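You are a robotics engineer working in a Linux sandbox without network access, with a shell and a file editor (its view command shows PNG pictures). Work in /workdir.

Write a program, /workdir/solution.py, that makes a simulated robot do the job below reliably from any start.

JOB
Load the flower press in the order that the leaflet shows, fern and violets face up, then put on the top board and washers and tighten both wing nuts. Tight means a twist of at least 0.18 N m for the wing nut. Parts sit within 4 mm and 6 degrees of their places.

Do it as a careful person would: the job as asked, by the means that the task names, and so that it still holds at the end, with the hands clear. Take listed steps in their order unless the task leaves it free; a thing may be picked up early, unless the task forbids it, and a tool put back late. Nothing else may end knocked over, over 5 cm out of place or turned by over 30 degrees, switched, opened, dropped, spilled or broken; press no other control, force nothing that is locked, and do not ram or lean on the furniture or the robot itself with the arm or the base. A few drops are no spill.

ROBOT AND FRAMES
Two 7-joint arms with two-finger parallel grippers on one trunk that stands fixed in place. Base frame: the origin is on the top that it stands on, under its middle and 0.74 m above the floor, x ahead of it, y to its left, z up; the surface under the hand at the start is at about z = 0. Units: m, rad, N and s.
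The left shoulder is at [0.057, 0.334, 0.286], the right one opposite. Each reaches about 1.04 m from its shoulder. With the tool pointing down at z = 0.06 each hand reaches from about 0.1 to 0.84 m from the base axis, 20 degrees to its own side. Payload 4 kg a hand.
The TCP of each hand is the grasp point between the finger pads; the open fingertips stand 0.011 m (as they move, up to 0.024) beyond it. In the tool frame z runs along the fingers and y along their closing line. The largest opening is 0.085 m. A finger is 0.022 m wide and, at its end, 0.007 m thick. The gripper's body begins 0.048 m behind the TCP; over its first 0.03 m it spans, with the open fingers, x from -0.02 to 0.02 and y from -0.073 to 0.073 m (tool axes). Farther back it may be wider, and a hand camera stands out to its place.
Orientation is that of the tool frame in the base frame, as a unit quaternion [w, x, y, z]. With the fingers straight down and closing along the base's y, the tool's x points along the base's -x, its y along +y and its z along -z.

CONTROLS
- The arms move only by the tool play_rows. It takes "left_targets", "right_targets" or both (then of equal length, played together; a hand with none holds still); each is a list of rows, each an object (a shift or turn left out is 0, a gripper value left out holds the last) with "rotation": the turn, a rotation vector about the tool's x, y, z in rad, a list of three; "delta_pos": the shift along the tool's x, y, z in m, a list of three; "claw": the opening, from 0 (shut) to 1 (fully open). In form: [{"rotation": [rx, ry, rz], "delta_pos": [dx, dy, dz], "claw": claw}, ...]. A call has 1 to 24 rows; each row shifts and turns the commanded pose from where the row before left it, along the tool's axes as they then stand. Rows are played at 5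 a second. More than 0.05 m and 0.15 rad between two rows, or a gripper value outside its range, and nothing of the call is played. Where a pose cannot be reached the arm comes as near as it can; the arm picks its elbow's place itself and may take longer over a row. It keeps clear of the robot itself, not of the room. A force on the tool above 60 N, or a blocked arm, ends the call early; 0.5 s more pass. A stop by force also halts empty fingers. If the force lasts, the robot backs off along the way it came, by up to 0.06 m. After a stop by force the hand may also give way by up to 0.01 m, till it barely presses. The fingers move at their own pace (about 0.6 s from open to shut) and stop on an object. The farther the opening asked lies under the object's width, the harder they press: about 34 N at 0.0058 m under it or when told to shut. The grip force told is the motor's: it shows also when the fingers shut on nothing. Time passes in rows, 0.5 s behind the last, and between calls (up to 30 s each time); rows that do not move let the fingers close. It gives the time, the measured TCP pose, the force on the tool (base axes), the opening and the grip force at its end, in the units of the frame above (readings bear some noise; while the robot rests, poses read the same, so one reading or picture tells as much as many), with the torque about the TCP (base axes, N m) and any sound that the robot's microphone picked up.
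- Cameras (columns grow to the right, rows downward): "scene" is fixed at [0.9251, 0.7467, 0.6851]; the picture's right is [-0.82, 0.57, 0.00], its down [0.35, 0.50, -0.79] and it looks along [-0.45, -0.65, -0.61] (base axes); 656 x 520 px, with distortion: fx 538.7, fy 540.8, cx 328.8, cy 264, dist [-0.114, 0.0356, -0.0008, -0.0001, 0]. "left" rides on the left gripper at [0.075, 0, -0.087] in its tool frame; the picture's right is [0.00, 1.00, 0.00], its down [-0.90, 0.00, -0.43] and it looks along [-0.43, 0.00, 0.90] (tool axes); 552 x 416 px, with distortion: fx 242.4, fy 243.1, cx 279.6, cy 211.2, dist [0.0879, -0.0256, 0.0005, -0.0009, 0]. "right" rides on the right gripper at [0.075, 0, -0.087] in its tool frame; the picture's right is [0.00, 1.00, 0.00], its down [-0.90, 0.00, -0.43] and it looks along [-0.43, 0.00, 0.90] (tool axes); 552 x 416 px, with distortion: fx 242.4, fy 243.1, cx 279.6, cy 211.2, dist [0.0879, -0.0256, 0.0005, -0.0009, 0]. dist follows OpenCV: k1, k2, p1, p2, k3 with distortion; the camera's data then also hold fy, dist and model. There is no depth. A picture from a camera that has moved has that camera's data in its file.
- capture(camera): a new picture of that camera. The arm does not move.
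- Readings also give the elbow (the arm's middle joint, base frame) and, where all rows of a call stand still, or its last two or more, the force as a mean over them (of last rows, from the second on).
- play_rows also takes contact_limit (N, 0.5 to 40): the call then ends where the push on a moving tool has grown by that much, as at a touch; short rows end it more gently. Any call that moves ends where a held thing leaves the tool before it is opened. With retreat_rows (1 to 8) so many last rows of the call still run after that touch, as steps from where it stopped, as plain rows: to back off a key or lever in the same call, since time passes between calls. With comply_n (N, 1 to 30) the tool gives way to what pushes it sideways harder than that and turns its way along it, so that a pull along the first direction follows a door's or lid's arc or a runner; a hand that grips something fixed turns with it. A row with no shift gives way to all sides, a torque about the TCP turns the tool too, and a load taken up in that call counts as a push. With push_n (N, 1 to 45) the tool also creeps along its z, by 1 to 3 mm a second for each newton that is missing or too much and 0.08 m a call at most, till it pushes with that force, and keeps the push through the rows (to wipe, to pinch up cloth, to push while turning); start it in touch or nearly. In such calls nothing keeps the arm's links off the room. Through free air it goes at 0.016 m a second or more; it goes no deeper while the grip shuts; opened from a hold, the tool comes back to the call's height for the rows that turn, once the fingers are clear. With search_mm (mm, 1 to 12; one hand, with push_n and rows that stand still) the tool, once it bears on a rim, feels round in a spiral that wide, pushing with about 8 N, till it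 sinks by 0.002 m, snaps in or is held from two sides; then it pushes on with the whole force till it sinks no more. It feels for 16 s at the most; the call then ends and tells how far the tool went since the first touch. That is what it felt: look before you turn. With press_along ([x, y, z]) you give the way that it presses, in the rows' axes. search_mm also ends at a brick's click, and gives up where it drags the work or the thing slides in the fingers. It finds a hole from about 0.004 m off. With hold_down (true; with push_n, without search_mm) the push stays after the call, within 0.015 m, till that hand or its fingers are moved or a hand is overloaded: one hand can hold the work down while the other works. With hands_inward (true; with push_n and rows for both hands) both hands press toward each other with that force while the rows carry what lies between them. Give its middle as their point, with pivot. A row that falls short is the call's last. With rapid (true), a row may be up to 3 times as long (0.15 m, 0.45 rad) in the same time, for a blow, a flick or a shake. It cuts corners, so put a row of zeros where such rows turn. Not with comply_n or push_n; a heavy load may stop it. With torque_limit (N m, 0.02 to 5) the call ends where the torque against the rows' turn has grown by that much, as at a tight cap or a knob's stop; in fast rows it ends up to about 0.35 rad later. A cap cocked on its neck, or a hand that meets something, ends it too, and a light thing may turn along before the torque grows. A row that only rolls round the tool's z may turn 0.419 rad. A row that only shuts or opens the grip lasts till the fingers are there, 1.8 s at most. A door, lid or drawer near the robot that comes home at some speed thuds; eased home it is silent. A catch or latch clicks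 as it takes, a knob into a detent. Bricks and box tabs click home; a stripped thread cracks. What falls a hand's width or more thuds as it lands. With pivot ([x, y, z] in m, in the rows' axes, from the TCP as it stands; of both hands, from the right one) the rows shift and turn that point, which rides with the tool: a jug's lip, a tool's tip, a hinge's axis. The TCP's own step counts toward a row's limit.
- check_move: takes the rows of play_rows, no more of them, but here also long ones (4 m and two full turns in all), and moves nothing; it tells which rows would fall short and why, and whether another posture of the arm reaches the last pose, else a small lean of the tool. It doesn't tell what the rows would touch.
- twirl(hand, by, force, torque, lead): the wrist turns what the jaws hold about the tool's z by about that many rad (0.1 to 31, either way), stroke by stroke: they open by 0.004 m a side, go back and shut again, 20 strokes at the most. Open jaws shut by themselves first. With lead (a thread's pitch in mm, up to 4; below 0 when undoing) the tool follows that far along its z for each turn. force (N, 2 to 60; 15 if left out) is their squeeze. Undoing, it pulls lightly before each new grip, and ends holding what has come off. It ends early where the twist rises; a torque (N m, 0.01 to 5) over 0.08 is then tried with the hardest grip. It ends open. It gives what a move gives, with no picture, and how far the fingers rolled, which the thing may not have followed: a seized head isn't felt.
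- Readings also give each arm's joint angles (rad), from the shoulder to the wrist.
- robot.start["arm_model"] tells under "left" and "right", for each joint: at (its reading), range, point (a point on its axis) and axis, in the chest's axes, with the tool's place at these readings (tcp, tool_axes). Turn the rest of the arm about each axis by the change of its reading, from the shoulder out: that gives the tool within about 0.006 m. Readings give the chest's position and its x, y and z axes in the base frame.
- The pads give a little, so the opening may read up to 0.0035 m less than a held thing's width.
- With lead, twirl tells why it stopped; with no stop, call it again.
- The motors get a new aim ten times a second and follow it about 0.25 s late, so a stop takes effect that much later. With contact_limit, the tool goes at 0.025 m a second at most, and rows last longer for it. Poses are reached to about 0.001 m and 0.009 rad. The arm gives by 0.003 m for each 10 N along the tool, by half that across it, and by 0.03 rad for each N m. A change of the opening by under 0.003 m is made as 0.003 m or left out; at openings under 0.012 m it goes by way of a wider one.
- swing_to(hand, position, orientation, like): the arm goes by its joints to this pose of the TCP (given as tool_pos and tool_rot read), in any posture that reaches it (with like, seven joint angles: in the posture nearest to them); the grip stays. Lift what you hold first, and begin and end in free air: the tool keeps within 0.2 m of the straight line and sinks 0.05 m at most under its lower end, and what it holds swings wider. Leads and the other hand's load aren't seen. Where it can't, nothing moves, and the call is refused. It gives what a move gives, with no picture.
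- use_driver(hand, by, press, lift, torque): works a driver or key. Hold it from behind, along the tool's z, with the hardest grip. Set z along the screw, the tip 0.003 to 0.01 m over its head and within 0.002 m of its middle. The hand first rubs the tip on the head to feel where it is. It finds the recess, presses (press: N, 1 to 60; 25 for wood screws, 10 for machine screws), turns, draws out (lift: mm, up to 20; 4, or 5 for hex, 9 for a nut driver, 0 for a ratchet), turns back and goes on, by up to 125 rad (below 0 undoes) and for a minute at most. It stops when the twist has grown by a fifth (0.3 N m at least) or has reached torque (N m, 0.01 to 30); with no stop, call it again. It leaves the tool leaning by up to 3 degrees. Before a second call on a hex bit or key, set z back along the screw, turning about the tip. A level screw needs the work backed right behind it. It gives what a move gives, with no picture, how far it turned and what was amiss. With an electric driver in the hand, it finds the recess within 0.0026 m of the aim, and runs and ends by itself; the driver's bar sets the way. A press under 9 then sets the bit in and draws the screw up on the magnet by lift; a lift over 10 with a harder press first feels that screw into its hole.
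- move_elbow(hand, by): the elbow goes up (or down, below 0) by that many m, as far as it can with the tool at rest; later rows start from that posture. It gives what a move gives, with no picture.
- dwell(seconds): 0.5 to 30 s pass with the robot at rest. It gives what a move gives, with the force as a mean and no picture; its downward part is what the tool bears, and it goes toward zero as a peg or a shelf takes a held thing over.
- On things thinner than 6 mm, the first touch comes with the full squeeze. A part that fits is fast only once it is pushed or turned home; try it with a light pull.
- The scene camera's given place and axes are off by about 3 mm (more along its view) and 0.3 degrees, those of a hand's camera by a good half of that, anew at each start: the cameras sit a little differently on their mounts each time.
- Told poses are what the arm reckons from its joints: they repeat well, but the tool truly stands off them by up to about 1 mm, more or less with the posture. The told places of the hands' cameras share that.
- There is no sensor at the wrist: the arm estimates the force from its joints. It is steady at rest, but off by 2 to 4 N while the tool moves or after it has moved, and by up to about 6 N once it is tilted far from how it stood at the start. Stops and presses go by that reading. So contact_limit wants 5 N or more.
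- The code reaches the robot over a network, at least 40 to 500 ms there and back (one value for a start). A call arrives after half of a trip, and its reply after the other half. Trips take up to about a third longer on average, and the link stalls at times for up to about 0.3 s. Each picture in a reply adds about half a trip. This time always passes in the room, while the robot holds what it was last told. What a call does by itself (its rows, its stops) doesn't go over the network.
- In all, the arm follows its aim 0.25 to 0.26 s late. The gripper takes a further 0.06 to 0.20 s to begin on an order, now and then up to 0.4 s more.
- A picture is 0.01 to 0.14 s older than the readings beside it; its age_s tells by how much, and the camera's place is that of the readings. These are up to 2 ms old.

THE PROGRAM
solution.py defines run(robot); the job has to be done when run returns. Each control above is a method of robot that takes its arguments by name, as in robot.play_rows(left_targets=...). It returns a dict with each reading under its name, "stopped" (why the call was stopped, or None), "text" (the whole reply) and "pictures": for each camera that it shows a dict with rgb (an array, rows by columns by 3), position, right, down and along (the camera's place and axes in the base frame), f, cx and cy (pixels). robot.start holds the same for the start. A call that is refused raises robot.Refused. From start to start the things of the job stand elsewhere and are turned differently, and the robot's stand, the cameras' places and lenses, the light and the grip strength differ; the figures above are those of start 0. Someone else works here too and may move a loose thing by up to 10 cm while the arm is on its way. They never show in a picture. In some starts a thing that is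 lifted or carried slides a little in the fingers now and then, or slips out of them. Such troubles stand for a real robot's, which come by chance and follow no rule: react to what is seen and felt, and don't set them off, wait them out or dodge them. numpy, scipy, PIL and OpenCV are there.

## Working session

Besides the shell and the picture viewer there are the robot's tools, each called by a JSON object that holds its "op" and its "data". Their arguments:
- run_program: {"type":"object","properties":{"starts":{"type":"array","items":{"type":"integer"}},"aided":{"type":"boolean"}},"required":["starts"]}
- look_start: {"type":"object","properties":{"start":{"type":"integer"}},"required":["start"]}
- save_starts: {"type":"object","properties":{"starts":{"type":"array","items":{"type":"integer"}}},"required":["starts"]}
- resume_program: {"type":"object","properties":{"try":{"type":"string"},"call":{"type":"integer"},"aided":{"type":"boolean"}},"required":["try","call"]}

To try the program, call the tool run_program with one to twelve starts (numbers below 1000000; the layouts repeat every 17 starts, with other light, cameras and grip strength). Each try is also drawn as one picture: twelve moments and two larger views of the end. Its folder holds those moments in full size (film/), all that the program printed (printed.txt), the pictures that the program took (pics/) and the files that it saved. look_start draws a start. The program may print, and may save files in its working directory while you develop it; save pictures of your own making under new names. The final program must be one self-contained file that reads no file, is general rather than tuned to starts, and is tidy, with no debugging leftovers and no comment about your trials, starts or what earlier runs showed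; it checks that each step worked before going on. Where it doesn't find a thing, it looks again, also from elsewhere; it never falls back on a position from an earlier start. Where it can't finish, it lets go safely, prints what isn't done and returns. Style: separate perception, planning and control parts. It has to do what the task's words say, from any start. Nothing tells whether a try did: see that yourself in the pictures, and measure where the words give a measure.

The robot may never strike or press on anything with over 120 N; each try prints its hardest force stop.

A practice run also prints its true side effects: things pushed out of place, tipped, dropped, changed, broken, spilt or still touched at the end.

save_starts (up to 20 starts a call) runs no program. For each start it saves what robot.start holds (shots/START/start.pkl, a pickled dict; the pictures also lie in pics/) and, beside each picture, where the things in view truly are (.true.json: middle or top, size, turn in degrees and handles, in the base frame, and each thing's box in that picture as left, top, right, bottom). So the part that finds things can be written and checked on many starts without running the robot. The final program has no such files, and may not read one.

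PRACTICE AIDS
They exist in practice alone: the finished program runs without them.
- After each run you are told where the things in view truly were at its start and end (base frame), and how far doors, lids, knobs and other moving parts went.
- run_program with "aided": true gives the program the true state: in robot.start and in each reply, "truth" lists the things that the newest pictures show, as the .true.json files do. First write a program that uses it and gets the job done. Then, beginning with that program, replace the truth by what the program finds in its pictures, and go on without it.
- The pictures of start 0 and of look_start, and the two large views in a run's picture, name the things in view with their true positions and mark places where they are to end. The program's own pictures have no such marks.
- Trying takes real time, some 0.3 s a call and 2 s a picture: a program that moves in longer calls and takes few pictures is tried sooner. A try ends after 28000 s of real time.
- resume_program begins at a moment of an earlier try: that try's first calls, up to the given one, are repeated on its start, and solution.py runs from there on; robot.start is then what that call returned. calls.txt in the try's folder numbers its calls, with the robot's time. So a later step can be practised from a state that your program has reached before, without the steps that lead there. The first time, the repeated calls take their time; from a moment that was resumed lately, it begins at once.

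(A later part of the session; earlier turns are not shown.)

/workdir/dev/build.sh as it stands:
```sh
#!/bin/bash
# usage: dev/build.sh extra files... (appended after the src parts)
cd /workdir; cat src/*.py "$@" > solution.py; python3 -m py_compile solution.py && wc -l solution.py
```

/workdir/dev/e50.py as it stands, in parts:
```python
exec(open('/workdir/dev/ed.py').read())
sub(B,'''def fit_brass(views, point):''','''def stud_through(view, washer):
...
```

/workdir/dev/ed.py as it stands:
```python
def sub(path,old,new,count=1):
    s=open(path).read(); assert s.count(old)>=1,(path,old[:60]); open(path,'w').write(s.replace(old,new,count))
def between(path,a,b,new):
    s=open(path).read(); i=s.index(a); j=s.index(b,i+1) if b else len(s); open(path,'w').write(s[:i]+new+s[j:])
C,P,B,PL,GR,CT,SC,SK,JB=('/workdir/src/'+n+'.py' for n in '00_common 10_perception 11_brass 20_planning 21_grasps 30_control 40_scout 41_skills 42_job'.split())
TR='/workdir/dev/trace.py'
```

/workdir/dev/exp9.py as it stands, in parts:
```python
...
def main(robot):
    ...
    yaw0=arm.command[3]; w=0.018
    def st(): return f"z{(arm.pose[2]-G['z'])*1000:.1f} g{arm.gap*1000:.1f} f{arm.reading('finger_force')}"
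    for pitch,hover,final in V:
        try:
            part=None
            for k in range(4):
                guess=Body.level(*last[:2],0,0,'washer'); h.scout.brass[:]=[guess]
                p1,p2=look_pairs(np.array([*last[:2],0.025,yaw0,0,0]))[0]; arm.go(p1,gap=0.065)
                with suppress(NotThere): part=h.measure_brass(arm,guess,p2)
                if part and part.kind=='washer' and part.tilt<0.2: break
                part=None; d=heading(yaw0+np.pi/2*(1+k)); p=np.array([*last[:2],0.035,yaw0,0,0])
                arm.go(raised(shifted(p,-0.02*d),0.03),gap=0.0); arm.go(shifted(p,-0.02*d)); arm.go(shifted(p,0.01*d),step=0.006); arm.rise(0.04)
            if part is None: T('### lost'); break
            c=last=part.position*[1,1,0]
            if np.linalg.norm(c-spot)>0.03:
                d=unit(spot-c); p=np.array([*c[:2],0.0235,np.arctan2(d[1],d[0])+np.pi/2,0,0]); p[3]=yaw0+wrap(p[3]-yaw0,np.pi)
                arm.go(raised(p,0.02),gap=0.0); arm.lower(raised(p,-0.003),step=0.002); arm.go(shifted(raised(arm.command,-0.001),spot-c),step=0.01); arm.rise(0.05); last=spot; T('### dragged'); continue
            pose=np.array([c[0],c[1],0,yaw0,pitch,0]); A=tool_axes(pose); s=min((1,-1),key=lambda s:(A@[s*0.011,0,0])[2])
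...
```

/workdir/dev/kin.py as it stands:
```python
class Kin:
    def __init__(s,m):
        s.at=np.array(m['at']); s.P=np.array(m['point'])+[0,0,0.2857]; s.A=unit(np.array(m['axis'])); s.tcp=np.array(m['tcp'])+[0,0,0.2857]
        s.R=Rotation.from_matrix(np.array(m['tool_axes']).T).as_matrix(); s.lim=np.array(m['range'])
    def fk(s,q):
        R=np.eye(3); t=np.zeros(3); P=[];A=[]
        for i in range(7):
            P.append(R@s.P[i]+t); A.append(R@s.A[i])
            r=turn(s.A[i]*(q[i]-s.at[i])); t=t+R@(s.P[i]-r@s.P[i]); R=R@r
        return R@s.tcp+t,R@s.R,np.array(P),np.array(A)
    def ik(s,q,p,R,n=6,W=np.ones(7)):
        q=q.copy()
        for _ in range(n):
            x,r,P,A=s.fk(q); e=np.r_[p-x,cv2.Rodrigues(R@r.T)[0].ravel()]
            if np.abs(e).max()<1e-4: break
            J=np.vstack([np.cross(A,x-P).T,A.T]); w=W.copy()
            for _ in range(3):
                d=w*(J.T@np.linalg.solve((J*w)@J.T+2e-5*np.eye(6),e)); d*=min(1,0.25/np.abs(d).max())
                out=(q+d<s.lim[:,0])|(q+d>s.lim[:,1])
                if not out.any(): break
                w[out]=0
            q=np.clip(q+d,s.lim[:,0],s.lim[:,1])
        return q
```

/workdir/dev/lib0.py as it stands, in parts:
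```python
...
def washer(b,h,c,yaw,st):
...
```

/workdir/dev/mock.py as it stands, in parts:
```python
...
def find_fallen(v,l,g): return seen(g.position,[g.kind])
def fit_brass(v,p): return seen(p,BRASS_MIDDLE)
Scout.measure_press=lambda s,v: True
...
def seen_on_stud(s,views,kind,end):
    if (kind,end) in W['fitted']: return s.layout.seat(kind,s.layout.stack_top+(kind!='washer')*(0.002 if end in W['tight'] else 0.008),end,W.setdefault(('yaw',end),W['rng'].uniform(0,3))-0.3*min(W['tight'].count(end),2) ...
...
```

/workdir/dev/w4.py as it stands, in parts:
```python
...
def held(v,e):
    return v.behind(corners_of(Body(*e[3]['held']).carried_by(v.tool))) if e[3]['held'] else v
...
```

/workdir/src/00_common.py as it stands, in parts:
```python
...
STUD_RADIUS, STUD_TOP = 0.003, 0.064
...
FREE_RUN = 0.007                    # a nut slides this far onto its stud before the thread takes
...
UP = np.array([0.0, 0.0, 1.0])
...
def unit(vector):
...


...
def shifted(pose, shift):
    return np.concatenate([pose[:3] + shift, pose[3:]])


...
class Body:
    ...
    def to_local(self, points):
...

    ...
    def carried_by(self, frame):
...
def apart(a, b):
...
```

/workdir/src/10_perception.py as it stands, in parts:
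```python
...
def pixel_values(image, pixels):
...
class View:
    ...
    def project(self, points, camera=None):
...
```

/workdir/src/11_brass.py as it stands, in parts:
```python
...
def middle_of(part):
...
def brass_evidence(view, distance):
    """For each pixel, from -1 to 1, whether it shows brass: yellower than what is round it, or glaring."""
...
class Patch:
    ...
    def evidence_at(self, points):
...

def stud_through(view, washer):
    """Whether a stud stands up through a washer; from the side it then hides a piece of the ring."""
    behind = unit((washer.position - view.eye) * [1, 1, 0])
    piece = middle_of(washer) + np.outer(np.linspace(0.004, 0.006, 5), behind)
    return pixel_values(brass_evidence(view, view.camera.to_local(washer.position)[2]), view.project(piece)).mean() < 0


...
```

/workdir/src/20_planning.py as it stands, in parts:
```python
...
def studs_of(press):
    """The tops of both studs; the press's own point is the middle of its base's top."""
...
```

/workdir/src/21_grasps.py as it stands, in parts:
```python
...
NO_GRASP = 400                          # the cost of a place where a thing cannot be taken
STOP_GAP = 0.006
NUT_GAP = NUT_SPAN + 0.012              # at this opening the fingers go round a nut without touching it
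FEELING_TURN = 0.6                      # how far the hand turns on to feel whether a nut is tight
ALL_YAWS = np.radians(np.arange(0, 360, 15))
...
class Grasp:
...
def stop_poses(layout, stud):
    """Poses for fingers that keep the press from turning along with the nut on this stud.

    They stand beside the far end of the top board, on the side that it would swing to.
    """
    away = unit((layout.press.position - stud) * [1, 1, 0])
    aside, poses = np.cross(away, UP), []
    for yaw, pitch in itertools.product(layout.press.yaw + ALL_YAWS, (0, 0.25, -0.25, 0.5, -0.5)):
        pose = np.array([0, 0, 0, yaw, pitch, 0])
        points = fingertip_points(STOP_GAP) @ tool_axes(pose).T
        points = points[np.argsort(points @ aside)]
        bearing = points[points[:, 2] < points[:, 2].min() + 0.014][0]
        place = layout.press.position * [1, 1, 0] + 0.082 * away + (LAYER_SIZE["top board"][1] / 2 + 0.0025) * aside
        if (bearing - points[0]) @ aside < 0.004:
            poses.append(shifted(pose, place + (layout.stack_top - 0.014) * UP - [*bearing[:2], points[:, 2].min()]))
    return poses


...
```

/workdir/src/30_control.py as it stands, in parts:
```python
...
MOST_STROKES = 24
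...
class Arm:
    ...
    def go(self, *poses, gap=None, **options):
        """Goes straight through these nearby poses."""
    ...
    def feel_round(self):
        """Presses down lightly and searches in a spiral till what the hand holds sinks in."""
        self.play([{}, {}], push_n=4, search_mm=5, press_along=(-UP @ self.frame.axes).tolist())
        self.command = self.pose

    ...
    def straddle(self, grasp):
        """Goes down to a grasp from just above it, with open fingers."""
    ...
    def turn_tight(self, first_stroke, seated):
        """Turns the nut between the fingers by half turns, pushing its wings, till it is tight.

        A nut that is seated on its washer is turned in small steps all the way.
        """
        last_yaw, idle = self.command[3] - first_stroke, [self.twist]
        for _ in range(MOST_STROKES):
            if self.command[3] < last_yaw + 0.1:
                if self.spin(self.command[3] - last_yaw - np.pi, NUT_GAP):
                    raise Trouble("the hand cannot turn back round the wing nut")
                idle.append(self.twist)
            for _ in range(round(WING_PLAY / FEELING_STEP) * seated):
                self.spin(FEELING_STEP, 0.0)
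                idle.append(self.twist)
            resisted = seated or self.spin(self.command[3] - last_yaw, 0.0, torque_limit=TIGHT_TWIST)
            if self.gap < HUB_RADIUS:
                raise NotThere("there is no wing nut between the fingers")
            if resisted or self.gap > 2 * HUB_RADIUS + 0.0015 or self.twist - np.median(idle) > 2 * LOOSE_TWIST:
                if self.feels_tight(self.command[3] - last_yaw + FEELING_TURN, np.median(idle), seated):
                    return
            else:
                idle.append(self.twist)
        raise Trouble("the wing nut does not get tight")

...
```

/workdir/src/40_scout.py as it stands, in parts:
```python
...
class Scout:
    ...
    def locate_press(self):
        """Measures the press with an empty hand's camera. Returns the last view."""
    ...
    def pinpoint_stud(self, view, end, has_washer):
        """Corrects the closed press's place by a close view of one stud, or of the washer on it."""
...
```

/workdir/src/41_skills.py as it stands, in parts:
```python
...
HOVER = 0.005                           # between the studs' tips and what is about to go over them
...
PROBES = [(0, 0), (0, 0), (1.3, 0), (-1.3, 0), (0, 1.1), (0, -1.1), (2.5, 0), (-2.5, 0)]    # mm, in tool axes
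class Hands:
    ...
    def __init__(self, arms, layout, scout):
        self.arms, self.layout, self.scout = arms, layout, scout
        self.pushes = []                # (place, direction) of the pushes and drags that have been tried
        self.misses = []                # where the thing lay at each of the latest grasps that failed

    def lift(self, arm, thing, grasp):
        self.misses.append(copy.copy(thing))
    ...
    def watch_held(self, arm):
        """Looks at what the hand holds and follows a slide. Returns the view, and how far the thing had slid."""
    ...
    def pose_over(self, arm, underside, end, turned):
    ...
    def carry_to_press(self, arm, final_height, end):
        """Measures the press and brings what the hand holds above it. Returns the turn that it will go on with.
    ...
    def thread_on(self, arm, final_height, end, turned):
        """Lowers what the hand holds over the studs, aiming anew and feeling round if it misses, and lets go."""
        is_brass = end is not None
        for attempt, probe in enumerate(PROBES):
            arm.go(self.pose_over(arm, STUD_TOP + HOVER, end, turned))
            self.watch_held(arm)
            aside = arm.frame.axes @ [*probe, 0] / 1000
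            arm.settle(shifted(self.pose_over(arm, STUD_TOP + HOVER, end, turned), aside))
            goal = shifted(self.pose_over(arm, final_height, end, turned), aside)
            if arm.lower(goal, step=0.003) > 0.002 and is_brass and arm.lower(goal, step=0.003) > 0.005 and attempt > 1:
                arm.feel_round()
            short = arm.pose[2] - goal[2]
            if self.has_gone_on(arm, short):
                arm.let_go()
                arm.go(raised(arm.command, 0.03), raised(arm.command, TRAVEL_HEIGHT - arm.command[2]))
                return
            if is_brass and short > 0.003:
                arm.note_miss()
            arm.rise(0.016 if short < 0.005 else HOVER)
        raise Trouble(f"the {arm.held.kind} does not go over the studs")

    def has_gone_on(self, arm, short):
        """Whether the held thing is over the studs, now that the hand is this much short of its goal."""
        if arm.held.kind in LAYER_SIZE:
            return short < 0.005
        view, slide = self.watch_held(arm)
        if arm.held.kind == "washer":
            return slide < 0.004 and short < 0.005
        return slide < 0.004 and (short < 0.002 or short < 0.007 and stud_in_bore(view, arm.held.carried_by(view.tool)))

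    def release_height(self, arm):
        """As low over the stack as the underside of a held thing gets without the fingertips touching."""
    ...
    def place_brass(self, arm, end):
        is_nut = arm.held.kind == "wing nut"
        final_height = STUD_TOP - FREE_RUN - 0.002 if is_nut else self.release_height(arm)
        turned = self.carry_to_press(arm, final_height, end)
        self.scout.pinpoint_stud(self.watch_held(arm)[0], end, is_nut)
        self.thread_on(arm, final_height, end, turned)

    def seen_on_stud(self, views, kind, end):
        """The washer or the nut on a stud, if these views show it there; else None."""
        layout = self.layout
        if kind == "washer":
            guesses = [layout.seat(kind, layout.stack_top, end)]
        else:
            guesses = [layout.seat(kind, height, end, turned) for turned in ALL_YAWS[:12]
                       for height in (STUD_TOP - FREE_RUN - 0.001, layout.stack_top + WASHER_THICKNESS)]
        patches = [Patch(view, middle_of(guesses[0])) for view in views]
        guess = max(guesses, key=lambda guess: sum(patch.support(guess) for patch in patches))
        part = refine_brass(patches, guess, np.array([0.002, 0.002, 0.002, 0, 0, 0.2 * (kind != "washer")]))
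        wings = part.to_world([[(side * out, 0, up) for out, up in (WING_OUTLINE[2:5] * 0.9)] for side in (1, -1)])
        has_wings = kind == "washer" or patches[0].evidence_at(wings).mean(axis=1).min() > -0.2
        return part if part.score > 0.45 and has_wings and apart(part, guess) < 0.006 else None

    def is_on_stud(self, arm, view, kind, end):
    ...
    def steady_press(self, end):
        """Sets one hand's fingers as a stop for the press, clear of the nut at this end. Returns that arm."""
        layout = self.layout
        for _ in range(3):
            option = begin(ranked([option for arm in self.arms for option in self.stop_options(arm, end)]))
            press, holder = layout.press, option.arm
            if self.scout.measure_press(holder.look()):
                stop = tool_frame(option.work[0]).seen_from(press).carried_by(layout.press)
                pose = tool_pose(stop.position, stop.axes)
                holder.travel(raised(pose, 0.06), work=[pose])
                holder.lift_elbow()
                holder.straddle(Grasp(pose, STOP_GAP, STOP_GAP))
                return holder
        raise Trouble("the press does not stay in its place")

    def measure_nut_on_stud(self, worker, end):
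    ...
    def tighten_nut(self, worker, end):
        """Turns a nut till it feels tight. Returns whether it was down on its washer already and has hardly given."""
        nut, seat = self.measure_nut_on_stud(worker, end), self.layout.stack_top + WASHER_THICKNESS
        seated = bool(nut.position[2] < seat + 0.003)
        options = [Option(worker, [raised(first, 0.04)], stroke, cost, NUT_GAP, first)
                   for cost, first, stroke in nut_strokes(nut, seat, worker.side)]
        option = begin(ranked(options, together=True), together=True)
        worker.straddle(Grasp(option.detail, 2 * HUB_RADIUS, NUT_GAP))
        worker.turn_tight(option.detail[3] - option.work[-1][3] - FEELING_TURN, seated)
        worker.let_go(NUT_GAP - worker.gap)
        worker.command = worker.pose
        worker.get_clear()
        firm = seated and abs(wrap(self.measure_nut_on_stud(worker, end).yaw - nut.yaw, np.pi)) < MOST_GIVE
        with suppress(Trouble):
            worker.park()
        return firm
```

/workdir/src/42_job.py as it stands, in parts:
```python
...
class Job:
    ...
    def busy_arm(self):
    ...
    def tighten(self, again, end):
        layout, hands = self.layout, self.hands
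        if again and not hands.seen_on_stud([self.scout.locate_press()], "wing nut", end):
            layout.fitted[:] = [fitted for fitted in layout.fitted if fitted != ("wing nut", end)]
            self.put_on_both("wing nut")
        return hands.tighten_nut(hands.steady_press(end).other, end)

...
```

```bash
cd /workdir; cat > dev/e51.py <<'E'
exec(open('/workdir/dev/ed.py').read())
between(B,'def stud_through(','def fit_brass(','''def misses_stud(view, washer):
    """Whether a slanting view shows a washer's ring whole where a stud standing up through it would hide it."""
    ray = unit(washer.position - view.eye)
    piece = middle_of(washer) + np.outer(np.linspace(0.004, 0.006, 5), unit(ray * [1, 1, 0]))
    evidence = brass_evidence(view, view.camera.to_local(washer.position)[2])
    return ray[2] > -0.9 and pixel_values(evidence, view.project(piece)).mean() > 0


''')
sub(SK,'''            return slide < 0.004 and short < 0.005
''','''            return slide < 0.004 and short < 0.005 and not misses_stud(view, arm.held.carried_by(view.tool))
''')
sub(SK,'''        for attempt, probe in enumerate(PROBES):
            arm.go(self.pose_over(arm, STUD_TOP + HOVER, end, turned))
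''','''        for attempt, probe in enumerate(PROBES):
            if is_brass:
                arm.go(self.pose_over(arm, STUD_TOP + HOVER + 0.025, end, turned))
                self.scout.pinpoint_stud(self.watch_held(arm)[0], end, arm.held.kind == "wing nut")
            arm.go(self.pose_over(arm, STUD_TOP + HOVER, end, turned))
''')
sub(SK,'> 0.005 and attempt > 1:','> 0.005 and attempt > 3:')
sub(SK,'''        is_nut = arm.held.kind == "wing nut"
        final_height = STUD_TOP - FREE_RUN - 0.002 if is_nut else self.release_height(arm)
        turned = self.carry_to_press(arm, final_height, end)
        self.scout.pinpoint_stud(self.watch_held(arm)[0], end, is_nut)
''','''        final_height = STUD_TOP - FREE_RUN - 0.002 if arm.held.kind == "wing nut" else self.release_height(arm)
        turned = self.carry_to_press(arm, final_height, end)
''')
sub(CT,'search_mm=5','search_mm=4')
sub(SK,'''        has_wings = kind == "washer" or patches[0].evidence_at(wings).mean(axis=1).min() > -0.2
        return part if part.score > 0.45 and has_wings and apart(part, guess) < 0.006 else None
''','''        credible = (part.position[2] > layout.stack_top - 0.003 if kind == "washer"
                    else patches[0].evidence_at(wings).mean(axis=1).min() > -0.2)
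        return part if part.score > 0.45 and credible and apart(part, guess) < 0.006 else None
''')
sub(GR,'STOP_GAP = 0.006\n','STOP_GAP = 0.006\nSTOP_PLAY = 0.0025                      # between the top board and fingers that come down beside it\n')
sub(GR,'[1] / 2 + 0.0025) * aside','[1] / 2 + STOP_PLAY) * aside')
sub(SK,'''                holder.straddle(Grasp(pose, STOP_GAP, STOP_GAP))
''','''                holder.straddle(Grasp(pose, STOP_GAP, STOP_GAP))
                inward = unit(np.cross(UP, layout.press.position - studs_of(layout.press)[end]))
                holder.go(shifted(holder.command, STOP_PLAY * inward))
''')
sub(SK,'''Returns whether it was down on its washer already and has hardly given."""''','''Returns whether it had been run down before and has hardly given now."""''')
sub(SK,'seated = bool(nut.position[2] < seat + 0.003)','seated, firm = end in self.run_down, False')
sub(SK,'''FEELING_TURN, seated)
''','''FEELING_TURN, seated)
        self.run_down.add(end)
''')
sub(SK,'''        firm = seated and abs(''','''        with suppress(NotThere):
            firm = seated and abs(''')
sub(SK,'''grasps that failed
''','''grasps that failed
        self.run_down = set()           # the ends of the press whose nuts have been screwed down on their washers
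''')
sub(JB,'''        if again and not hands.seen_on_stud([self.scout.locate_press()], "wing nut", end):
''','''        missing = again and not hands.seen_on_stud([self.scout.locate_press()], "wing nut", end)
        if missing and (end not in hands.run_down or self.busy_arm().attempt > 3):
            hands.run_down.discard(end)
''')
sub(CT,'''is turned in small steps all the way.''','''is turned in small steps, for two strokes at the most.''')
sub(CT,'''        for _ in range(MOST_STROKES):
''','''        for stroke in range(MOST_STROKES):
            seated = seated and stroke < 2
''')
E
python3 dev/e51.py && dev/build.sh && python3 dev/lint.py; cat dev/mall.sh; grep -n "TWIST = " src/*.py; grep -n "stud_in_bore\|pinpoint\|seen_on_stud" dev/mock.py; awk '/@call.*tighten/{n++} n==2||n==4' runs/048_start1724/trace.txt | grep -i "spin\|feels\|twist" | cut -c1-140 | tail -48 | awk '{print $4,$6,$7,$8,$9,$10,$11,$12,$13,$14}' | cut -c1-70 | tail -44
```

```text
2905 solution.py
undefined set()
unused set()
unknown attrs set()
long lines 0
#!/bin/bash
export OMP_NUM_THREADS=1 OPENBLAS_NUM_THREADS=1
cd /workdir; python3 dev/mock.py "range(0,17,2)" "$1" > /tmp/m0.txt 2>&1 & python3 dev/mock.py "range(1,17,2)" "$1" > /tmp/m1.txt 2>&1; wait; cat /tmp/m0.txt /tmp/m1.txt | sort -n -s | cut -c1-230
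src/30_control.py:10:TIGHT_TWIST = 0.35                   # twice what the job asks for, as the reading is rough
src/30_control.py:11:LOOSE_TWIST = 0.10
117:Scout.pinpoint_stud=lambda *a: None
124:def seen_on_stud(s,views,kind,end):
126:Hands.seen_on_stud=seen_on_stud
spin -3.1416 0.0480 -> None [497.6 71.7 79.1][-44.9 -0. -0.3]
spin 3.1416 0.0000 -> None [496.8 72.1 78. ][-225. -0.
spin -3.1416 0.0480 -> None [498.5 72.1 79.1][-44.9 0.1 0.
spin 3.1416 0.0000 -> None [497.7 70.9 78.6][-224.7 -0.1 0.3]
spin 0.0600 -> None [497.8 71. 78.5][-228.2 -0.2 0.1] gap
spin 0.0600 -> None [497.8 71.1 78.5][-231.4 -0. 0.1] gap
spin 0.0600 -> None [497.7 71.3 78.5][-235.1 0. 0.2] gap
feels_tight 0.6000 -0.0500 False -> True    
spin 0.0600 0.0000 -> None [499.5 70.3 78.2][-217.3 -0.3 0.
spin 0.0600 0.0000 -> None [499.5 70.2 78.2][-221. -0.3 0.
spin 0.0600 0.0000 -> None [499.5 70.2 78.2][-224.7 -0.3 0.
spin 0.0600 0.0000 -> None [499.5 70.2 78.2][-228. -0.3 0.
spin 0.0600 0.0000 -> None [499.5 70.2 78.1][-231.4 -0.2 0.1]
spin 0.0600 -> None [499.5 70.2 78.1][-234.8 -0.3 -0. ]
spin 0.0600 -> None [499.5 70.2 78.1][-238.3 -0.3 -0. ]
spin 0.0600 -> None [499.5 70.2 78.1][-241.7 -0.3 -0. ]
spin 0.0600 -> None [499.5 70.2 78.1][-245. -0.3 -0. ]
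spin 0.0600 -> None [499.5 70.2 78.1][-248.2 -0.3 0.1] gap
spin 0.0600 -> None [499.5 70.3 78.1][-252. 0. -0.] gap
spin 0.0600 -> None [499.5 70.1 78.1][-255.6 0. -0. ]
spin 0.0600 -> None [499.5 70. 78.1][-259. 0. -0.] gap
feels_tight 0.4854 0.0900 True -> False    
spin -3.7362 0.0480 -> None [500.3 70.1 77.9][-44.8 -0. -0.3]
spin 0.0600 0.0000 -> None [500. 70.5 78.3][-48.2 -0. -0.3]
spin 0.0600 0.0000 -> None [500. 70.5 78.3][-51.4 -0. -0.3]
spin 0.0600 0.0000 -> None [500. 70.5 78.3][-54.7 0.1 -0.2]
spin 0.0600 0.0000 -> None [500. 70.5 78.3][-58.4 0.1 -0.2]
spin 0.0600 0.0000 -> None [500. 70.5 78.3][-61.6 0.1 -0.2]
spin 0.0600 -> None [500.1 70. 78.3][-65.3 0.1 -0.1] gap
spin 0.0600 -> None [499.9 70.5 78.4][-68.2 -0.1 -0.1] gap
spin 0.0600 -> None [499.9 70.6 78.4][-72. -0.1 -0.1] gap
spin 0.0600 -> None [499.9 70.8 78.4][-75.5 -0.1 -0.1] gap
spin 0.0600 -> None [500. 70.7 78.4][-78.7 -0.1 -0.1] gap
spin 0.0600 -> None [500.1 70.7 78.4][-82.5 -0.1 -0.1] gap
spin 0.0600 -> None [500.1 70.9 78.4][-86.1 -0. -0.2] gap
spin 0.0600 -> None [500.2 70.6 78.4][-89.4 0. -0. ]
spin 0.0600 -> None [500.3 70.7 78.4][-92.9 0. -0. ]
spin 0.0600 -> None [500.3 70.6 78.4][-96.3 0. -0. ]
spin 0.0600 -> None [500.4 70.6 78.4][-99.8 0.1 0.1] gap
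spin 0.0600 -> None [500. 70.4 78.4][-103.2 0.2 -0.1] gap
spin 0.0600 -> None [499.9 70.3 78.4][-106.5 0.3 -0. ]
spin 0.0600 -> None [500. 69.4 78.4][-109.6 0.1 -0.1] gap
spin 0.0600 -> None [500.5 68.9 78.4][-112.2 0.1 -0.2] gap
feels_tight 3.4416 0.0900 True -> True    
```

```bash
cd /workdir; export OMP_NUM_THREADS=1 OPENBLAS_NUM_THREADS=1; sed -n 105,130p dev/mock.py | cut -c1-200; (timeout 70 python3 dev/mock.py "[0,2]" "[0]" > /tmp/m0.txt 2>&1 & timeout 70 python3 dev/mock.py "[5,14]" "[0]" > /tmp/m1.txt 2>&1; wait); tail -8 /tmp/m0.txt /tmp/m1.txt 2>/dev/null | cut -c1-200; cat /tmp/m0.txt /tmp/m1.txt | tail -16 | cut -c1-200
python3 - <<'E'
import re
print([l for l in open('/workdir/runs/048_start1724/trace.txt') if ' spin ' in l][-1])
for s in (1724,1729):
    out=''
    for l in open(f'/workdir/runs/048_start{s}/trace.txt'):
        if '@call' in l and 'tighten' in l: out+='\n'+l.split()[-1]+': '
        if ' spin ' in l:
            t=l.split(); a=t[t.index('spin')+2]
            out+=('' if a=='0.0600' else '<' if a[0]=='-' else '>')+l.split()[-1]+' '
    print(s,out)
E
```

```text
    next(s.overviews()); L=s.layout; L.press=cp(W['press']); L.leaflet=W['leaflet']; L.racks=[cp(r) for r in W['racks']]; L.floor=0; L.layers[:]=[cp(t) for t in W['loose'] if t.kind in LAYER_SIZE]
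    return ['vent card','fern blotter','cover blotter','vent card','violet blotter','cover blotter','vent card','top board']
Scout.survey=survey
Scout.survey_again=lambda s: next(s.overviews())
def recognise_box(views,leaflet,guess,*a): return cp(W['press']) if guess.kind=='press base' else seen(guess.position,[guess.kind])
def fit_mount(*a): return np.full(6,1e-9)
def fit_box(v,g,*a,**k): return cp(g)
def shows_its_print(*a): return True
def find_boxes(view,leaflet,kind,*a): return [cp(t) for t in W['loose'] if t.kind==kind and view.shows(t.position)]
def find_fallen(v,l,g): return seen(g.position,[g.kind])
def fit_brass(v,p): return seen(p,BRASS_MIDDLE)
Scout.measure_press=lambda s,v: True
Scout.pinpoint_stud=lambda *a: None
def note_stacked(s,v,kind):
    ok=len(W['stack'])>len(s.layout.stack); s.layout.stack+=[kind]*ok; return ok
Scout.note_stacked=note_stacked
Scout.brass_spots=lambda s,v,h=0: [Lead(middle_of(t)-BRASS_MIDDLE[t.kind],np.eye(3),t.kind,1.0) for t in W['loose'] if t.kind in BRASS_MIDDLE and v.shows(t.position)]
Hands.watch_held=lambda s,a:(a.look(),0.0)
Hands.has_gone_on=lambda *a: True
def seen_on_stud(s,views,kind,end):
    if (kind,end) in W['fitted']: return s.layout.seat(kind,s.layout.stack_top+(kind!='washer')*(0.002 if end in W['tight'] else 0.008),end,W.setdefault(('yaw',end),W['rng'].uniform(0,3))-0.3*min(W['t
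Hands.seen_on_stud=seen_on_stud
def shut(s,width,*a,**k):
    r=s.robot; W['t']+=3; t=r.grip[s.other.name] or nearest(s.frame.to_world([0,0,0.02]),[k for k in [*LAYER_SIZE,*BRASS_MIDDLE] if (k in LAYER_SIZE)==(width>0.04)],0.09)
    if t in W['loose']: W['loose'].remove(t)
    r.grip[s.name]=t; r.gap[s.name]=width if t else 0; s.readings.update(r.reply()); say('shut',s.name,F(t),P6(s.pose),r.q[s.name])
0 0 ok  t1352 cpu19 chk92 sw0 y0.61 [] []
2 0 ok  t1389 cpu27 chk97 sw0 y0.57 ['sweep'] []
5 0 ok  t1304 cpu15 chk88 sw0 y0.51 [] []
14 0 ok  t1342 cpu18 chk92 sw0 y0.54 [] []
 944.7 w 2342 spin right 0.0600 -> None [503.1  66.   78.1][-117.1    0.    -0.2] gap 0.0133 Tz 0.88 F [1.2, -5.0, -0.1] j7 0.393

1724 
0: >-0.618 <1.072 >-0.391 <1.07 >-0.396 <1.072 >-0.4 <1.075 >-0.398 <1.073 >-0.394 <1.073 >-0.401 <1.075 >-0.401 <1.073 >-0.396 <1.08 >-0.393 <1.077 >-0.4 <1.075 >-0.34 -0.387 -0.442 -0.489 <1.183 >0.927 0.892 0.85 0.803 >0.49 0.447 0.405 0.367 
1: >-1.121 <1.107 >-1.129 <1.114 >-1.122 <1.103 >-1.122 <1.1 >-1.133 <1.11 >-1.131 <1.101 >-1.133 <1.105 >-1.134 <1.11 >-1.136 <1.101 >-1.138 <1.1 >-1.131 <1.108 >-1.117 -1.173 -1.243 -1.302 
0: 0.625 0.574 0.548 0.504 0.454 0.4 0.361 0.323 
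1: -1.028 -1.084 -1.14 -1.192 -1.248 -1.299 -1.353 -1.405 -1.457 -1.51 -1.573 -1.627 -1.682 <1.044 0.988 0.937 0.885 0.826 0.773 0.714 0.668 0.599 0.545 0.49 0.433 0.375 0.325 0.269 0.216 0.162 0.106 0.054 -0.005 -0.045 
0: 0.386 0.339 0.29 0.243 0.195 0.154 0.112 0.079 
1: 0.785 0.737 0.684 0.628 0.579 0.525 0.482 0.44 0.393 
1729 
0: >1.211 <-0.834 >0.784 <-0.833 >0.782 <-0.829 >0.771 <-0.833 >0.775 <-0.833 >0.78 <-0.827 >0.785 <-0.826 >0.777 <-0.824 >0.785 <-0.836 >0.778 <-0.829 >0.789 <-0.822 >0.782 <-0.829 >0.44 0.48 0.531 
1: >1.243 <-1.4 >0.995 <-1.396 >1.014 <-1.405 >1.0 <-1.401 >1.012 <-1.398 >1.0 <-1.405 >1.009 <-1.407 >1.007 <-1.401 >1.007 <-1.401 >1.007 <-1.396 >1.011 <-1.398 >1.005 <-1.4 >0.929 0.97 1.021 
0: 0.583 0.63 0.674 0.724 0.771 0.819 0.864 0.909 0.956 1.007 1.054 1.11 1.155 1.208 1.251 1.292 1.335 1.379 
1: 1.066 1.119 1.175 1.223 1.283 1.332 1.386 1.435 1.484 1.539 1.592 1.642 1.688 1.744 1.794 1.833 1.881 
0: 1.101 1.148 1.194 1.239 1.292 1.34 1.384 1.431 1.473 1.52 1.559 
1: 1.585 1.641 1.712 1.763 1.813 1.864 1.915 1.957 1.998 
0: <-0.73 -0.675 -0.627 -0.576 -0.522 -0.478 -0.424 -0.374 -0.312 -0.272 -0.225 
1: <-1.213 -1.161 -1.112 -1.061 -1.012 -0.96 -0.906 -0.86 -0.813 
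0: -0.962 -0.916 -0.869 -0.82 -0.764 -0.717 -0.675 -0.642 -0.595 -0.553 
```

```bash
cd /workdir; python3 - <<'E'
import re
for s in (1724,1729,1734):
    out=''
    for l in open(f'/workdir/runs/048_start{s}/trace.txt'):
        if '@call' in l and 'tighten' in l: out+='\n'+l.split()[-1]+': '
        if ' spin ' in l and 'Tz' in l:
            t=l.split(); a=t[t.index('spin')+2]
            out+=('' if a=='0.0600' else '<' if a[0]=='-' else '>')+t[t.index('Tz')+1].replace('0.','.')+' '
    print(s,out)
E
dev/build.sh; tail -5 solution.py; grep -c "trace\|pickle\|open(" solution.py; sed -n 1,30p solution.py
```

```text
1724 
0: >-.03 <.04 >-.06 <-.11 >.13 <.0 >-.07 <-.11 >-.07 <-.11 >-.03 <-.04 >-.08 <.03 >-.23 <-.04 >.05 <-.02 >-.07 <-.05 >-.02 <-.06 >-.11 .03 -.14 .15 <-.11 >-.13 .0 -.03 .08 >-.04 .16 .27 .64 
1: >.09 <.01 >.07 <-.07 >-.16 <-.09 >-.07 <-.05 >-.11 <-.11 >-.05 <-.01 >-.03 <-.01 >.04 <-.18 >.04 <-.16 >.04 <-.11 >-.09 <-.05 >.2 .29 .46 .31 
0: .03 .11 .08 -.12 -.05 -.03 .15 .62 
1: .13 .1 .13 .08 .06 .08 .01 .07 .13 .2 .16 .19 .03 <-.07 .07 .05 .17 .2 .12 .07 .31 .26 .16 .19 .17 .13 .13 -.09 -.1 -.1 -.09 .04 .39 .79 
0: .12 .03 .2 .01 -.03 .05 .45 .63 
1: .23 .17 .14 .04 .06 .12 .34 .55 .88 
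1729 
0: >-.04 <.04 >-.08 <.02 >-.09 <.02 >.13 <.01 >-.19 <-.04 >.04 <.13 >.02 <-.06 >.04 <-.03 >.04 <.04 >-.06 <.05 >-.04 <.15 >-.03 <-.04 >.05 .42 .44 
1: >.25 <.0 >.03 <-.01 >-.07 <-.01 >-.14 <.04 >.09 <.05 >-.15 <.05 >-.08 <-.02 >.05 <-.01 >.03 <-.03 >-.07 <.01 >.08 <-.05 >.09 <-.03 >.11 .45 .71 
0: .3 .26 .24 .22 .11 .19 .09 -.07 .14 .13 .2 .18 .22 .19 .26 .45 .75 .66 
1: .12 .04 .16 .13 -.08 -.03 .06 .18 .23 .3 .19 .18 .22 .16 .22 .6 .86 
0: .13 .11 .02 .11 .11 .2 .21 .25 .28 .48 .61 
1: .07 .05 .11 -.06 -.09 .13 .18 .54 .86 
0: <-.1 -.08 -.09 .21 .17 .21 .22 .26 .22 .54 .55 
1: <-.05 .09 .11 .09 .02 -.02 .26 .42 .72 
0: .15 .18 .13 .13 .25 .32 .35 .49 .63 .68 
1734 
0: >-.14 <.07 >.06 <-.37 >-.01 -.05 -.19 -.19 <-.03 >-.22 <-.04 >-.22 <-.2 >-.24 <-.21 >.05 -.21 -.25 -.08 <-.23 >-.16 <-.14 >-.13 <-.25 >-.17 <-.29 >-.22 <-.14 >-.05 <-.19 >-.16 -.17 -.21 -.29 >-.19 -.17 -.15 .19 .49 
1: >.01 <.03 >-.07 <-.03 >.04 <.0 >.04 <-.07 >.11 <-.02 >.12 <.02 >-.03 <-.04 >.0 <-.09 >-.05 <-.12 >.02 <.06 >-.1 <.01 >.01 <.11 >-.13 .22 .57 
0: -.16 -.13 -.17 -.17 -.15 -.04 -.05 -.22 -.07 .06 .34 .61 
1: .16 .15 .01 .01 .03 -.04 -.09 .04 .13 .22 .22 .32 .33 .4 .66 
0: -.08 -.12 -.23 -.13 -.22 -.12 .02 .01 .12 .29 .51 
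1: -.01 .04 .03 .05 -.03 .12 .21 .56 
0: <-.22 -.01 -.04 -.15 -.2 -.06 .13 .06 .46 
2905 solution.py
            self.leave()


def run(robot):
    Job(robot).do()
0
"""Load a flower press as its leaflet shows and tighten both wing nuts.

The file has four parts: perception (pictures to poses), planning (reach, clearance, routes and
grasps), control (arm motions) and the job, which strings them together and checks every step.

Lengths are in metres and angles in radians. A tool pose is the vector (x, y, z, yaw, pitch, roll):
with all angles zero the fingers point straight down and the hand's camera is on the robot's side of
them; a positive pitch lifts that camera.
"""
import copy
import heapq
import itertools
from contextlib import suppress
from dataclasses import dataclass, field
from functools import cache, cached_property

import cv2
import numpy as np
from scipy import ndimage
from scipy.optimize import least_squares, linear_sum_assignment, linprog, minimize
from scipy.spatial.transform import Rotation

# ======================================================================================
# Dimensions and small helpers
# ======================================================================================

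BASE_SIZE = (0.196, 0.076, 0.020)
STUD_OFFSET = 0.072                 # from the middle of the press to each stud
STUD_RADIUS, STUD_TOP = 0.003, 0.064
RACK_SIZE = (0.260, 0.316, 0.006)   # the plate; its rails run along the second axis
```

{"op": "run_program", "data": {"starts": [1736,1737,1738,1739,1740]}}

```text
start 1736: the program ran to its end; ended at 1168 s after 917 calls; force stops 0; side effects: none; picture: runs/049_start1736/film.png
truly, at the start (base frame, m): press base middle [0.403, 0.021, 0.032], turned 135.0 degrees; vent card middle [0.671, -0.053, 0.016], turned 132.0 degrees; fern blotter middle [0.225, 0.178, 0.015], turned 135.0 degrees; cover blotter middle [0.549, -0.163, 0.015], turned 132.0 degrees; vent card middle [0.488, -0.217, 0.016], turned 132.0 degrees; violet blotter middle [0.61, -0.108, 0.015], turned 132.0 degrees; cover blotter middle [0.34, 0.295, 0.015], turned 135.0 degrees; vent card middle [0.282, 0.236, 0.016], turned 135.0 degrees; top board middle [0.167, 0.119, 0.02], turned 135.0 degrees; washer middle [0.639, -0.261, 0.015], turned 132.0 degrees; wing nut middle [0.703, -0.243, 0.007], turned -84.0 degrees; wing nut middle [0.026, 0.235, 0.007], turned -76.0 degrees; flower press leaflet middle [0.259, -0.231, 0.133], turned 133.0 degrees; left sheet rack middle [0.597, -0.154, 0.009], turned 132.0 degrees; right sheet rack middle [0.235, 0.225, 0.009], turned 135.0 degrees
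truly, at the end (base frame, m): press base middle [0.402, 0.029, 0.032], turned 124.0 degrees; vent card middle [0.403, 0.029, 0.035], turned -56.0 degrees; fern blotter middle [0.402, 0.028, 0.024], turned 124.0 degrees; cover blotter middle [0.403, 0.029, 0.026], turned 124.0 degrees; vent card middle [0.402, 0.029, 0.021], turned -56.0 degrees; violet blotter middle [0.403, 0.028, 0.031], turned 124.0 degrees; vent card middle [0.402, 0.029, 0.028], turned -56.0 degrees; top board middle [0.401, 0.029, 0.043], turned 124.0 degrees; washer middle [0.362, 0.088, 0.049], turned 120.0 degrees; washer middle [0.442, -0.031, 0.049], turned 98.0 degrees; wing nut middle [0.362, 0.088, 0.06], turned -14.0 degrees; wing nut middle [0.442, -0.031, 0.06], turned 2.0 degrees; moisture meter middle [-0.013, 0.719, 0.17], turned -45.0 degrees; copper watering jug middle [0.093, 0.915, 0.223], turned 155.0 degrees
Trouble: the top board slipped out of the right hand.
Done: the press is loaded and both wing nuts are tight.

start 1737: the program ran to its end; ended at 1880 s after 1309 calls; force stops 0; side effects: none; picture: runs/049_start1737/film.png
truly, at the start (base frame, m): press base middle [0.45, -0.02, 0.032], turned 90.0 degrees; vent card middle [0.598, -0.289, 0.016], turned 80.0 degrees; fern blotter middle [0.431, 0.245, 0.015], turned 96.0 degrees; cover blotter middle [0.437, -0.26, 0.015], turned 80.0 degrees; vent card middle [0.356, -0.246, 0.016], turned 80.0 degrees; violet blotter middle [0.518, -0.274, 0.015], turned 80.0 degrees; cover blotter middle [0.595, 0.263, 0.015], turned 96.0 degrees; vent card middle [0.513, 0.254, 0.016], turned 96.0 degrees; top board middle [0.35, 0.237, 0.02], turned 96.0 degrees; washer middle [0.414,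 -0.392, 0.015], turned 80.0 degrees; washer middle [0.418, 0.379, 0.015], turned 96.0 degrees; wing nut middle [0.515, -0.401, 0.013], turned 78.0 degrees; wing nut middle [0.497, 0.387, 0.016], turned -174.0 degrees; left sheet rack middle [0.473, -0.293, 0.009], turned 80.0 degrees; right sheet rack middle [0.469, 0.276, 0.009], turned 96.0 degrees; flower press leaflet middle [0.17, -0.014, 0.133], turned 92.0 degrees
truly, at the end (base frame, m): press base middle [0.451, -0.017, 0.032], turned 90.0 degrees; vent card middle [0.451, -0.016, 0.028], turned 91.0 degrees; fern blotter middle [0.451, -0.016, 0.024], turned 90.0 degrees; cover blotter middle [0.452, -0.017, 0.026], turned 90.0 degrees; vent card middle [0.452, -0.018, 0.021], turned 90.0 degrees; violet blotter middle [0.452, -0.016, 0.031], turned 90.0 degrees; top board middle [0.452, -0.018, 0.042], turned 90.0 degrees; washer middle [0.452, -0.089, 0.049], turned -174.0 degrees; wing nut middle [0.516, -0.399, 0.013], turned 78.0 degrees; wing nut middle [0.497, 0.387, 0.016], turned -174.0 degrees; seedling tray middle [0.38, 0.81, 0.194], turned -90.0 degrees; moisture meter middle [0.65, 0.767, 0.17], turned -90.0 degrees
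Trouble: the washer slipped out of the left hand.
Trouble: the next part is nowhere to be seen or out of reach.
Trouble: the next part is nowhere to be seen or out of reach.
Trouble: the next part is nowhere to be seen or out of reach.
Trouble: the next part is nowhere to be seen or out of reach.
Trouble: the next part is nowhere to be seen or out of reach.
Trouble: the next part is nowhere to be seen or out of reach.
Trouble: the next part is nowhere to be seen or out of reach.
Trouble: the next part is nowhere to be seen or out of reach.
Trouble: the next part is nowhere to be seen or out of reach.
Trouble: the next part is nowhere to be seen or out of reach.
Trouble: the next part is nowhere to be seen or out of reach.
Trouble: the next part is nowhere to be seen or out of reach.
Trouble: the next part is nowhere to be seen or out of reach.
Giving up, as a step failed 14 times. Not done: putting on the washers, putting on the wing nuts, tightening the wing nuts.

start 1738: the program ran to its end; ended at 968 s after 645 calls; force stops 0; side effects: none; picture: runs/049_start1738/film.png
truly, at the start (base frame, m): press base middle [0.45, -0.02, 0.032], turned 90.0 degrees; vent card middle [0.608, -0.248, 0.016], turned 94.0 degrees; fern blotter middle [0.418, 0.235, 0.015], turned 83.0 degrees; cover blotter middle [0.444, -0.26, 0.015], turned 94.0 degrees; vent card middle [0.362, -0.266, 0.016], turned 94.0 degrees; violet blotter middle [0.526, -0.254, 0.015], turned 94.0 degrees; cover blotter middle [0.581, 0.216, 0.015], turned 83.0 degrees; vent card middle [0.499, 0.226, 0.016], turned 83.0 degrees; top board middle [0.336, 0.245, 0.02], turned 83.0 degrees; washer middle [0.455, -0.394, 0.015], turned 94.0 degrees; washer middle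 [0.434, 0.368, 0.015], turned 83.0 degrees; wing nut middle [0.525, -0.402, 0.013], turned -34.0 degrees; wing nut middle [0.514, 0.359, 0.016], turned 173.0 degrees; left sheet rack middle [0.487, -0.283, 0.009], turned 94.0 degrees; right sheet rack middle [0.462, 0.256, 0.009], turned 83.0 degrees; flower press leaflet middle [0.169, -0.026, 0.133], turned 89.0 degrees
truly, at the end (base frame, m): press base middle [0.451, -0.016, 0.032], turned 86.0 degrees; fern blotter middle [0.452, -0.017, 0.024], turned 86.0 degrees; cover blotter middle [0.451, -0.017, 0.026], turned 86.0 degrees; vent card middle [0.451, -0.017, 0.021], turned 87.0 degrees; violet blotter middle [0.452, -0.017, 0.031], turned 86.0 degrees; top board middle [0.451, -0.016, 0.043], turned 87.0 degrees; washer middle [0.446, -0.088, 0.049], turned -162.0 degrees; washer middle [0.456, 0.056, 0.049], turned 63.0 degrees; wing nut middle [0.456, 0.056, 0.06], turned -36.0 degrees; wing nut middle [0.446, -0.087, 0.06], turned 147.0 degrees
Done: the press is loaded and both wing nuts are tight.

start 1739: the program ran to its end; ended at 915 s after 659 calls; force stops 0; side effects: none; picture: runs/049_start1739/film.png
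truly, at the start (base frame, m): press base middle [0.418, -0.006, 0.032], turned 112.0 degrees; vent card middle [0.353, -0.261, 0.016], turned 43.0 degrees; fern blotter middle [0.599, 0.203, 0.015], turned 48.0 degrees; cover blotter middle [0.242, -0.141, 0.015], turned 43.0 degrees; vent card middle [0.186, -0.08, 0.016], turned 43.0 degrees; violet blotter middle [0.298, -0.201, 0.015], turned 43.0 degrees; cover blotter middle [0.722, 0.094, 0.015], turned 48.0 degrees; vent card middle [0.66, 0.149, 0.016], turned 48.0 degrees; top board middle [0.538, 0.258, 0.02], turned 48.0 degrees; washer middle [0.689, 0.303, 0.015], turned 48.0 degrees; wing nut middle [0.199, -0.291, 0.016], turned 133.0 degrees; wing nut middle [0.749, 0.249, 0.016], turned 138.0 degrees; flower press leaflet middle [0.227, 0.2, 0.133], turned 42.0 degrees; left sheet rack middle [0.251, -0.188, 0.009], turned 43.0 degrees; right sheet rack middle [0.647, 0.195, 0.009], turned 48.0 degrees
truly, at the end (base frame, m): press base middle [0.421, -0.007, 0.032], turned 105.0 degrees; vent card middle [0.421, -0.006, 0.035], turned 105.0 degrees; fern blotter middle [0.42, -0.007, 0.024], turned -74.0 degrees; cover blotter middle [0.421, -0.007, 0.026], turned 106.0 degrees; vent card middle [0.421, -0.007, 0.021], turned -74.0 degrees; violet blotter middle [0.421, -0.006, 0.031], turned 105.0 degrees; vent card middle [0.42, -0.007, 0.028], turned 106.0 degrees; top board middle [0.42, -0.007, 0.043], turned 106.0 degrees; washer middle [0.44, -0.076, 0.049], turned 37.0 degrees; washer middle [0.401, 0.063, 0.049], turned -97.0 degrees; wing nut middle [0.44, -0.076, 0.06], turned 162.0 degrees; wing nut middle [0.402, 0.063, 0.06], turned -16.0 degrees
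Trouble: the cover blotter slipped out of the left hand.
Done: the press is loaded and both wing nuts are tight.

start 1740: the program ran to its end; ended at 1268 s after 847 calls; force stops 0; side effects: none; picture: runs/049_start1740/film.png
truly, at the start (base frame, m): press base middle [0.445, 0.021, 0.032], turned 45.0 degrees; vent card middle [0.402, -0.246, 0.016], turned 47.0 degrees; fern blotter middle [0.61, 0.213, 0.015], turned 50.0 degrees; cover blotter middle [0.281, -0.135, 0.015], turned 47.0 degrees; vent card middle [0.221, -0.08, 0.016], turned 47.0 degrees; violet blotter middle [0.342, -0.191, 0.015], turned 47.0 degrees; cover blotter middle [0.737, 0.108, 0.015], turned 50.0 degrees; vent card middle [0.674, 0.16, 0.016], turned 50.0 degrees; top board middle [0.547, 0.265, 0.02], turned 50.0 degrees; washer middle [0.191, -0.235, 0.015], turned 47.0 degrees; washer middle [0.696, 0.315, 0.015], turned 50.0 degrees; wing nut middle [0.246, -0.264, 0.013], turned 42.0 degrees; wing nut middle [0.758, 0.264, 0.016], turned 140.0 degrees; flower press leaflet middle [0.253, 0.224, 0.133], turned 47.0 degrees; left sheet rack middle [0.294, -0.182, 0.009], turned 47.0 degrees; right sheet rack middle [0.658, 0.206, 0.009], turned 50.0 degrees
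truly, at the end (base frame, m): press base middle [0.443, 0.03, 0.032], turned 33.0 degrees; fern blotter middle [0.443, 0.031, 0.024], turned -147.0 degrees; vent card middle [0.442, 0.029, 0.021], turned 33.0 degrees; violet blotter middle [0.442, 0.03, 0.031], turned 33.0 degrees; cover blotter middle [0.442, 0.029, 0.033], turned 33.0 degrees; vent card middle [0.442, 0.03, 0.028], turned 33.0 degrees; top board middle [0.442, 0.03, 0.043], turned 34.0 degrees; washer middle [0.503, 0.07, 0.049], turned -52.0 degrees; washer middle [0.382, -0.009, 0.049], turned 63.0 degrees; wing nut middle [0.503, 0.07, 0.06], turned 90.0 degrees; wing nut middle [0.382, -0.009, 0.06], turned 103.0 degrees
Trouble: no arm can get there.
Done: the press is loaded and both wing nuts are tight.
```

```bash
cd /workdir; ls runs | tail -7; cmp solution.py runs/049_start1737/solution.py && echo same; ls runs/049_start1737 runs/049_start1737/film; ls runs/049_start1737/pics | wc -l; grep -n -i "left the\|slip\|leaves\|thud\|sound" runs/049_start1737/calls.txt | head; sed -n 1,5p runs/049_start1737/calls.txt | cut -c1-250
```

```text
048_start1734
048_start1735
049_start1736
049_start1737
049_start1738
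049_start1739
049_start1740
same
runs/049_start1737:
calls.txt
film
film.png
pics
printed.txt
solution.py

runs/049_start1737/film:
00_0s.png
01_76s.png
02_160s.png
03_301s.png
04_564s.png
05_748s.png
06_841s.png
07_1097s.png
08_1335s.png
09_1553s.png
10_1699s.png
11_1880s.png
710
1 0.8 s play_rows
2 1.7 s play_rows
3 3.4 s move_elbow
4 3.5 s check_move
5 8.4 s play_rows
```

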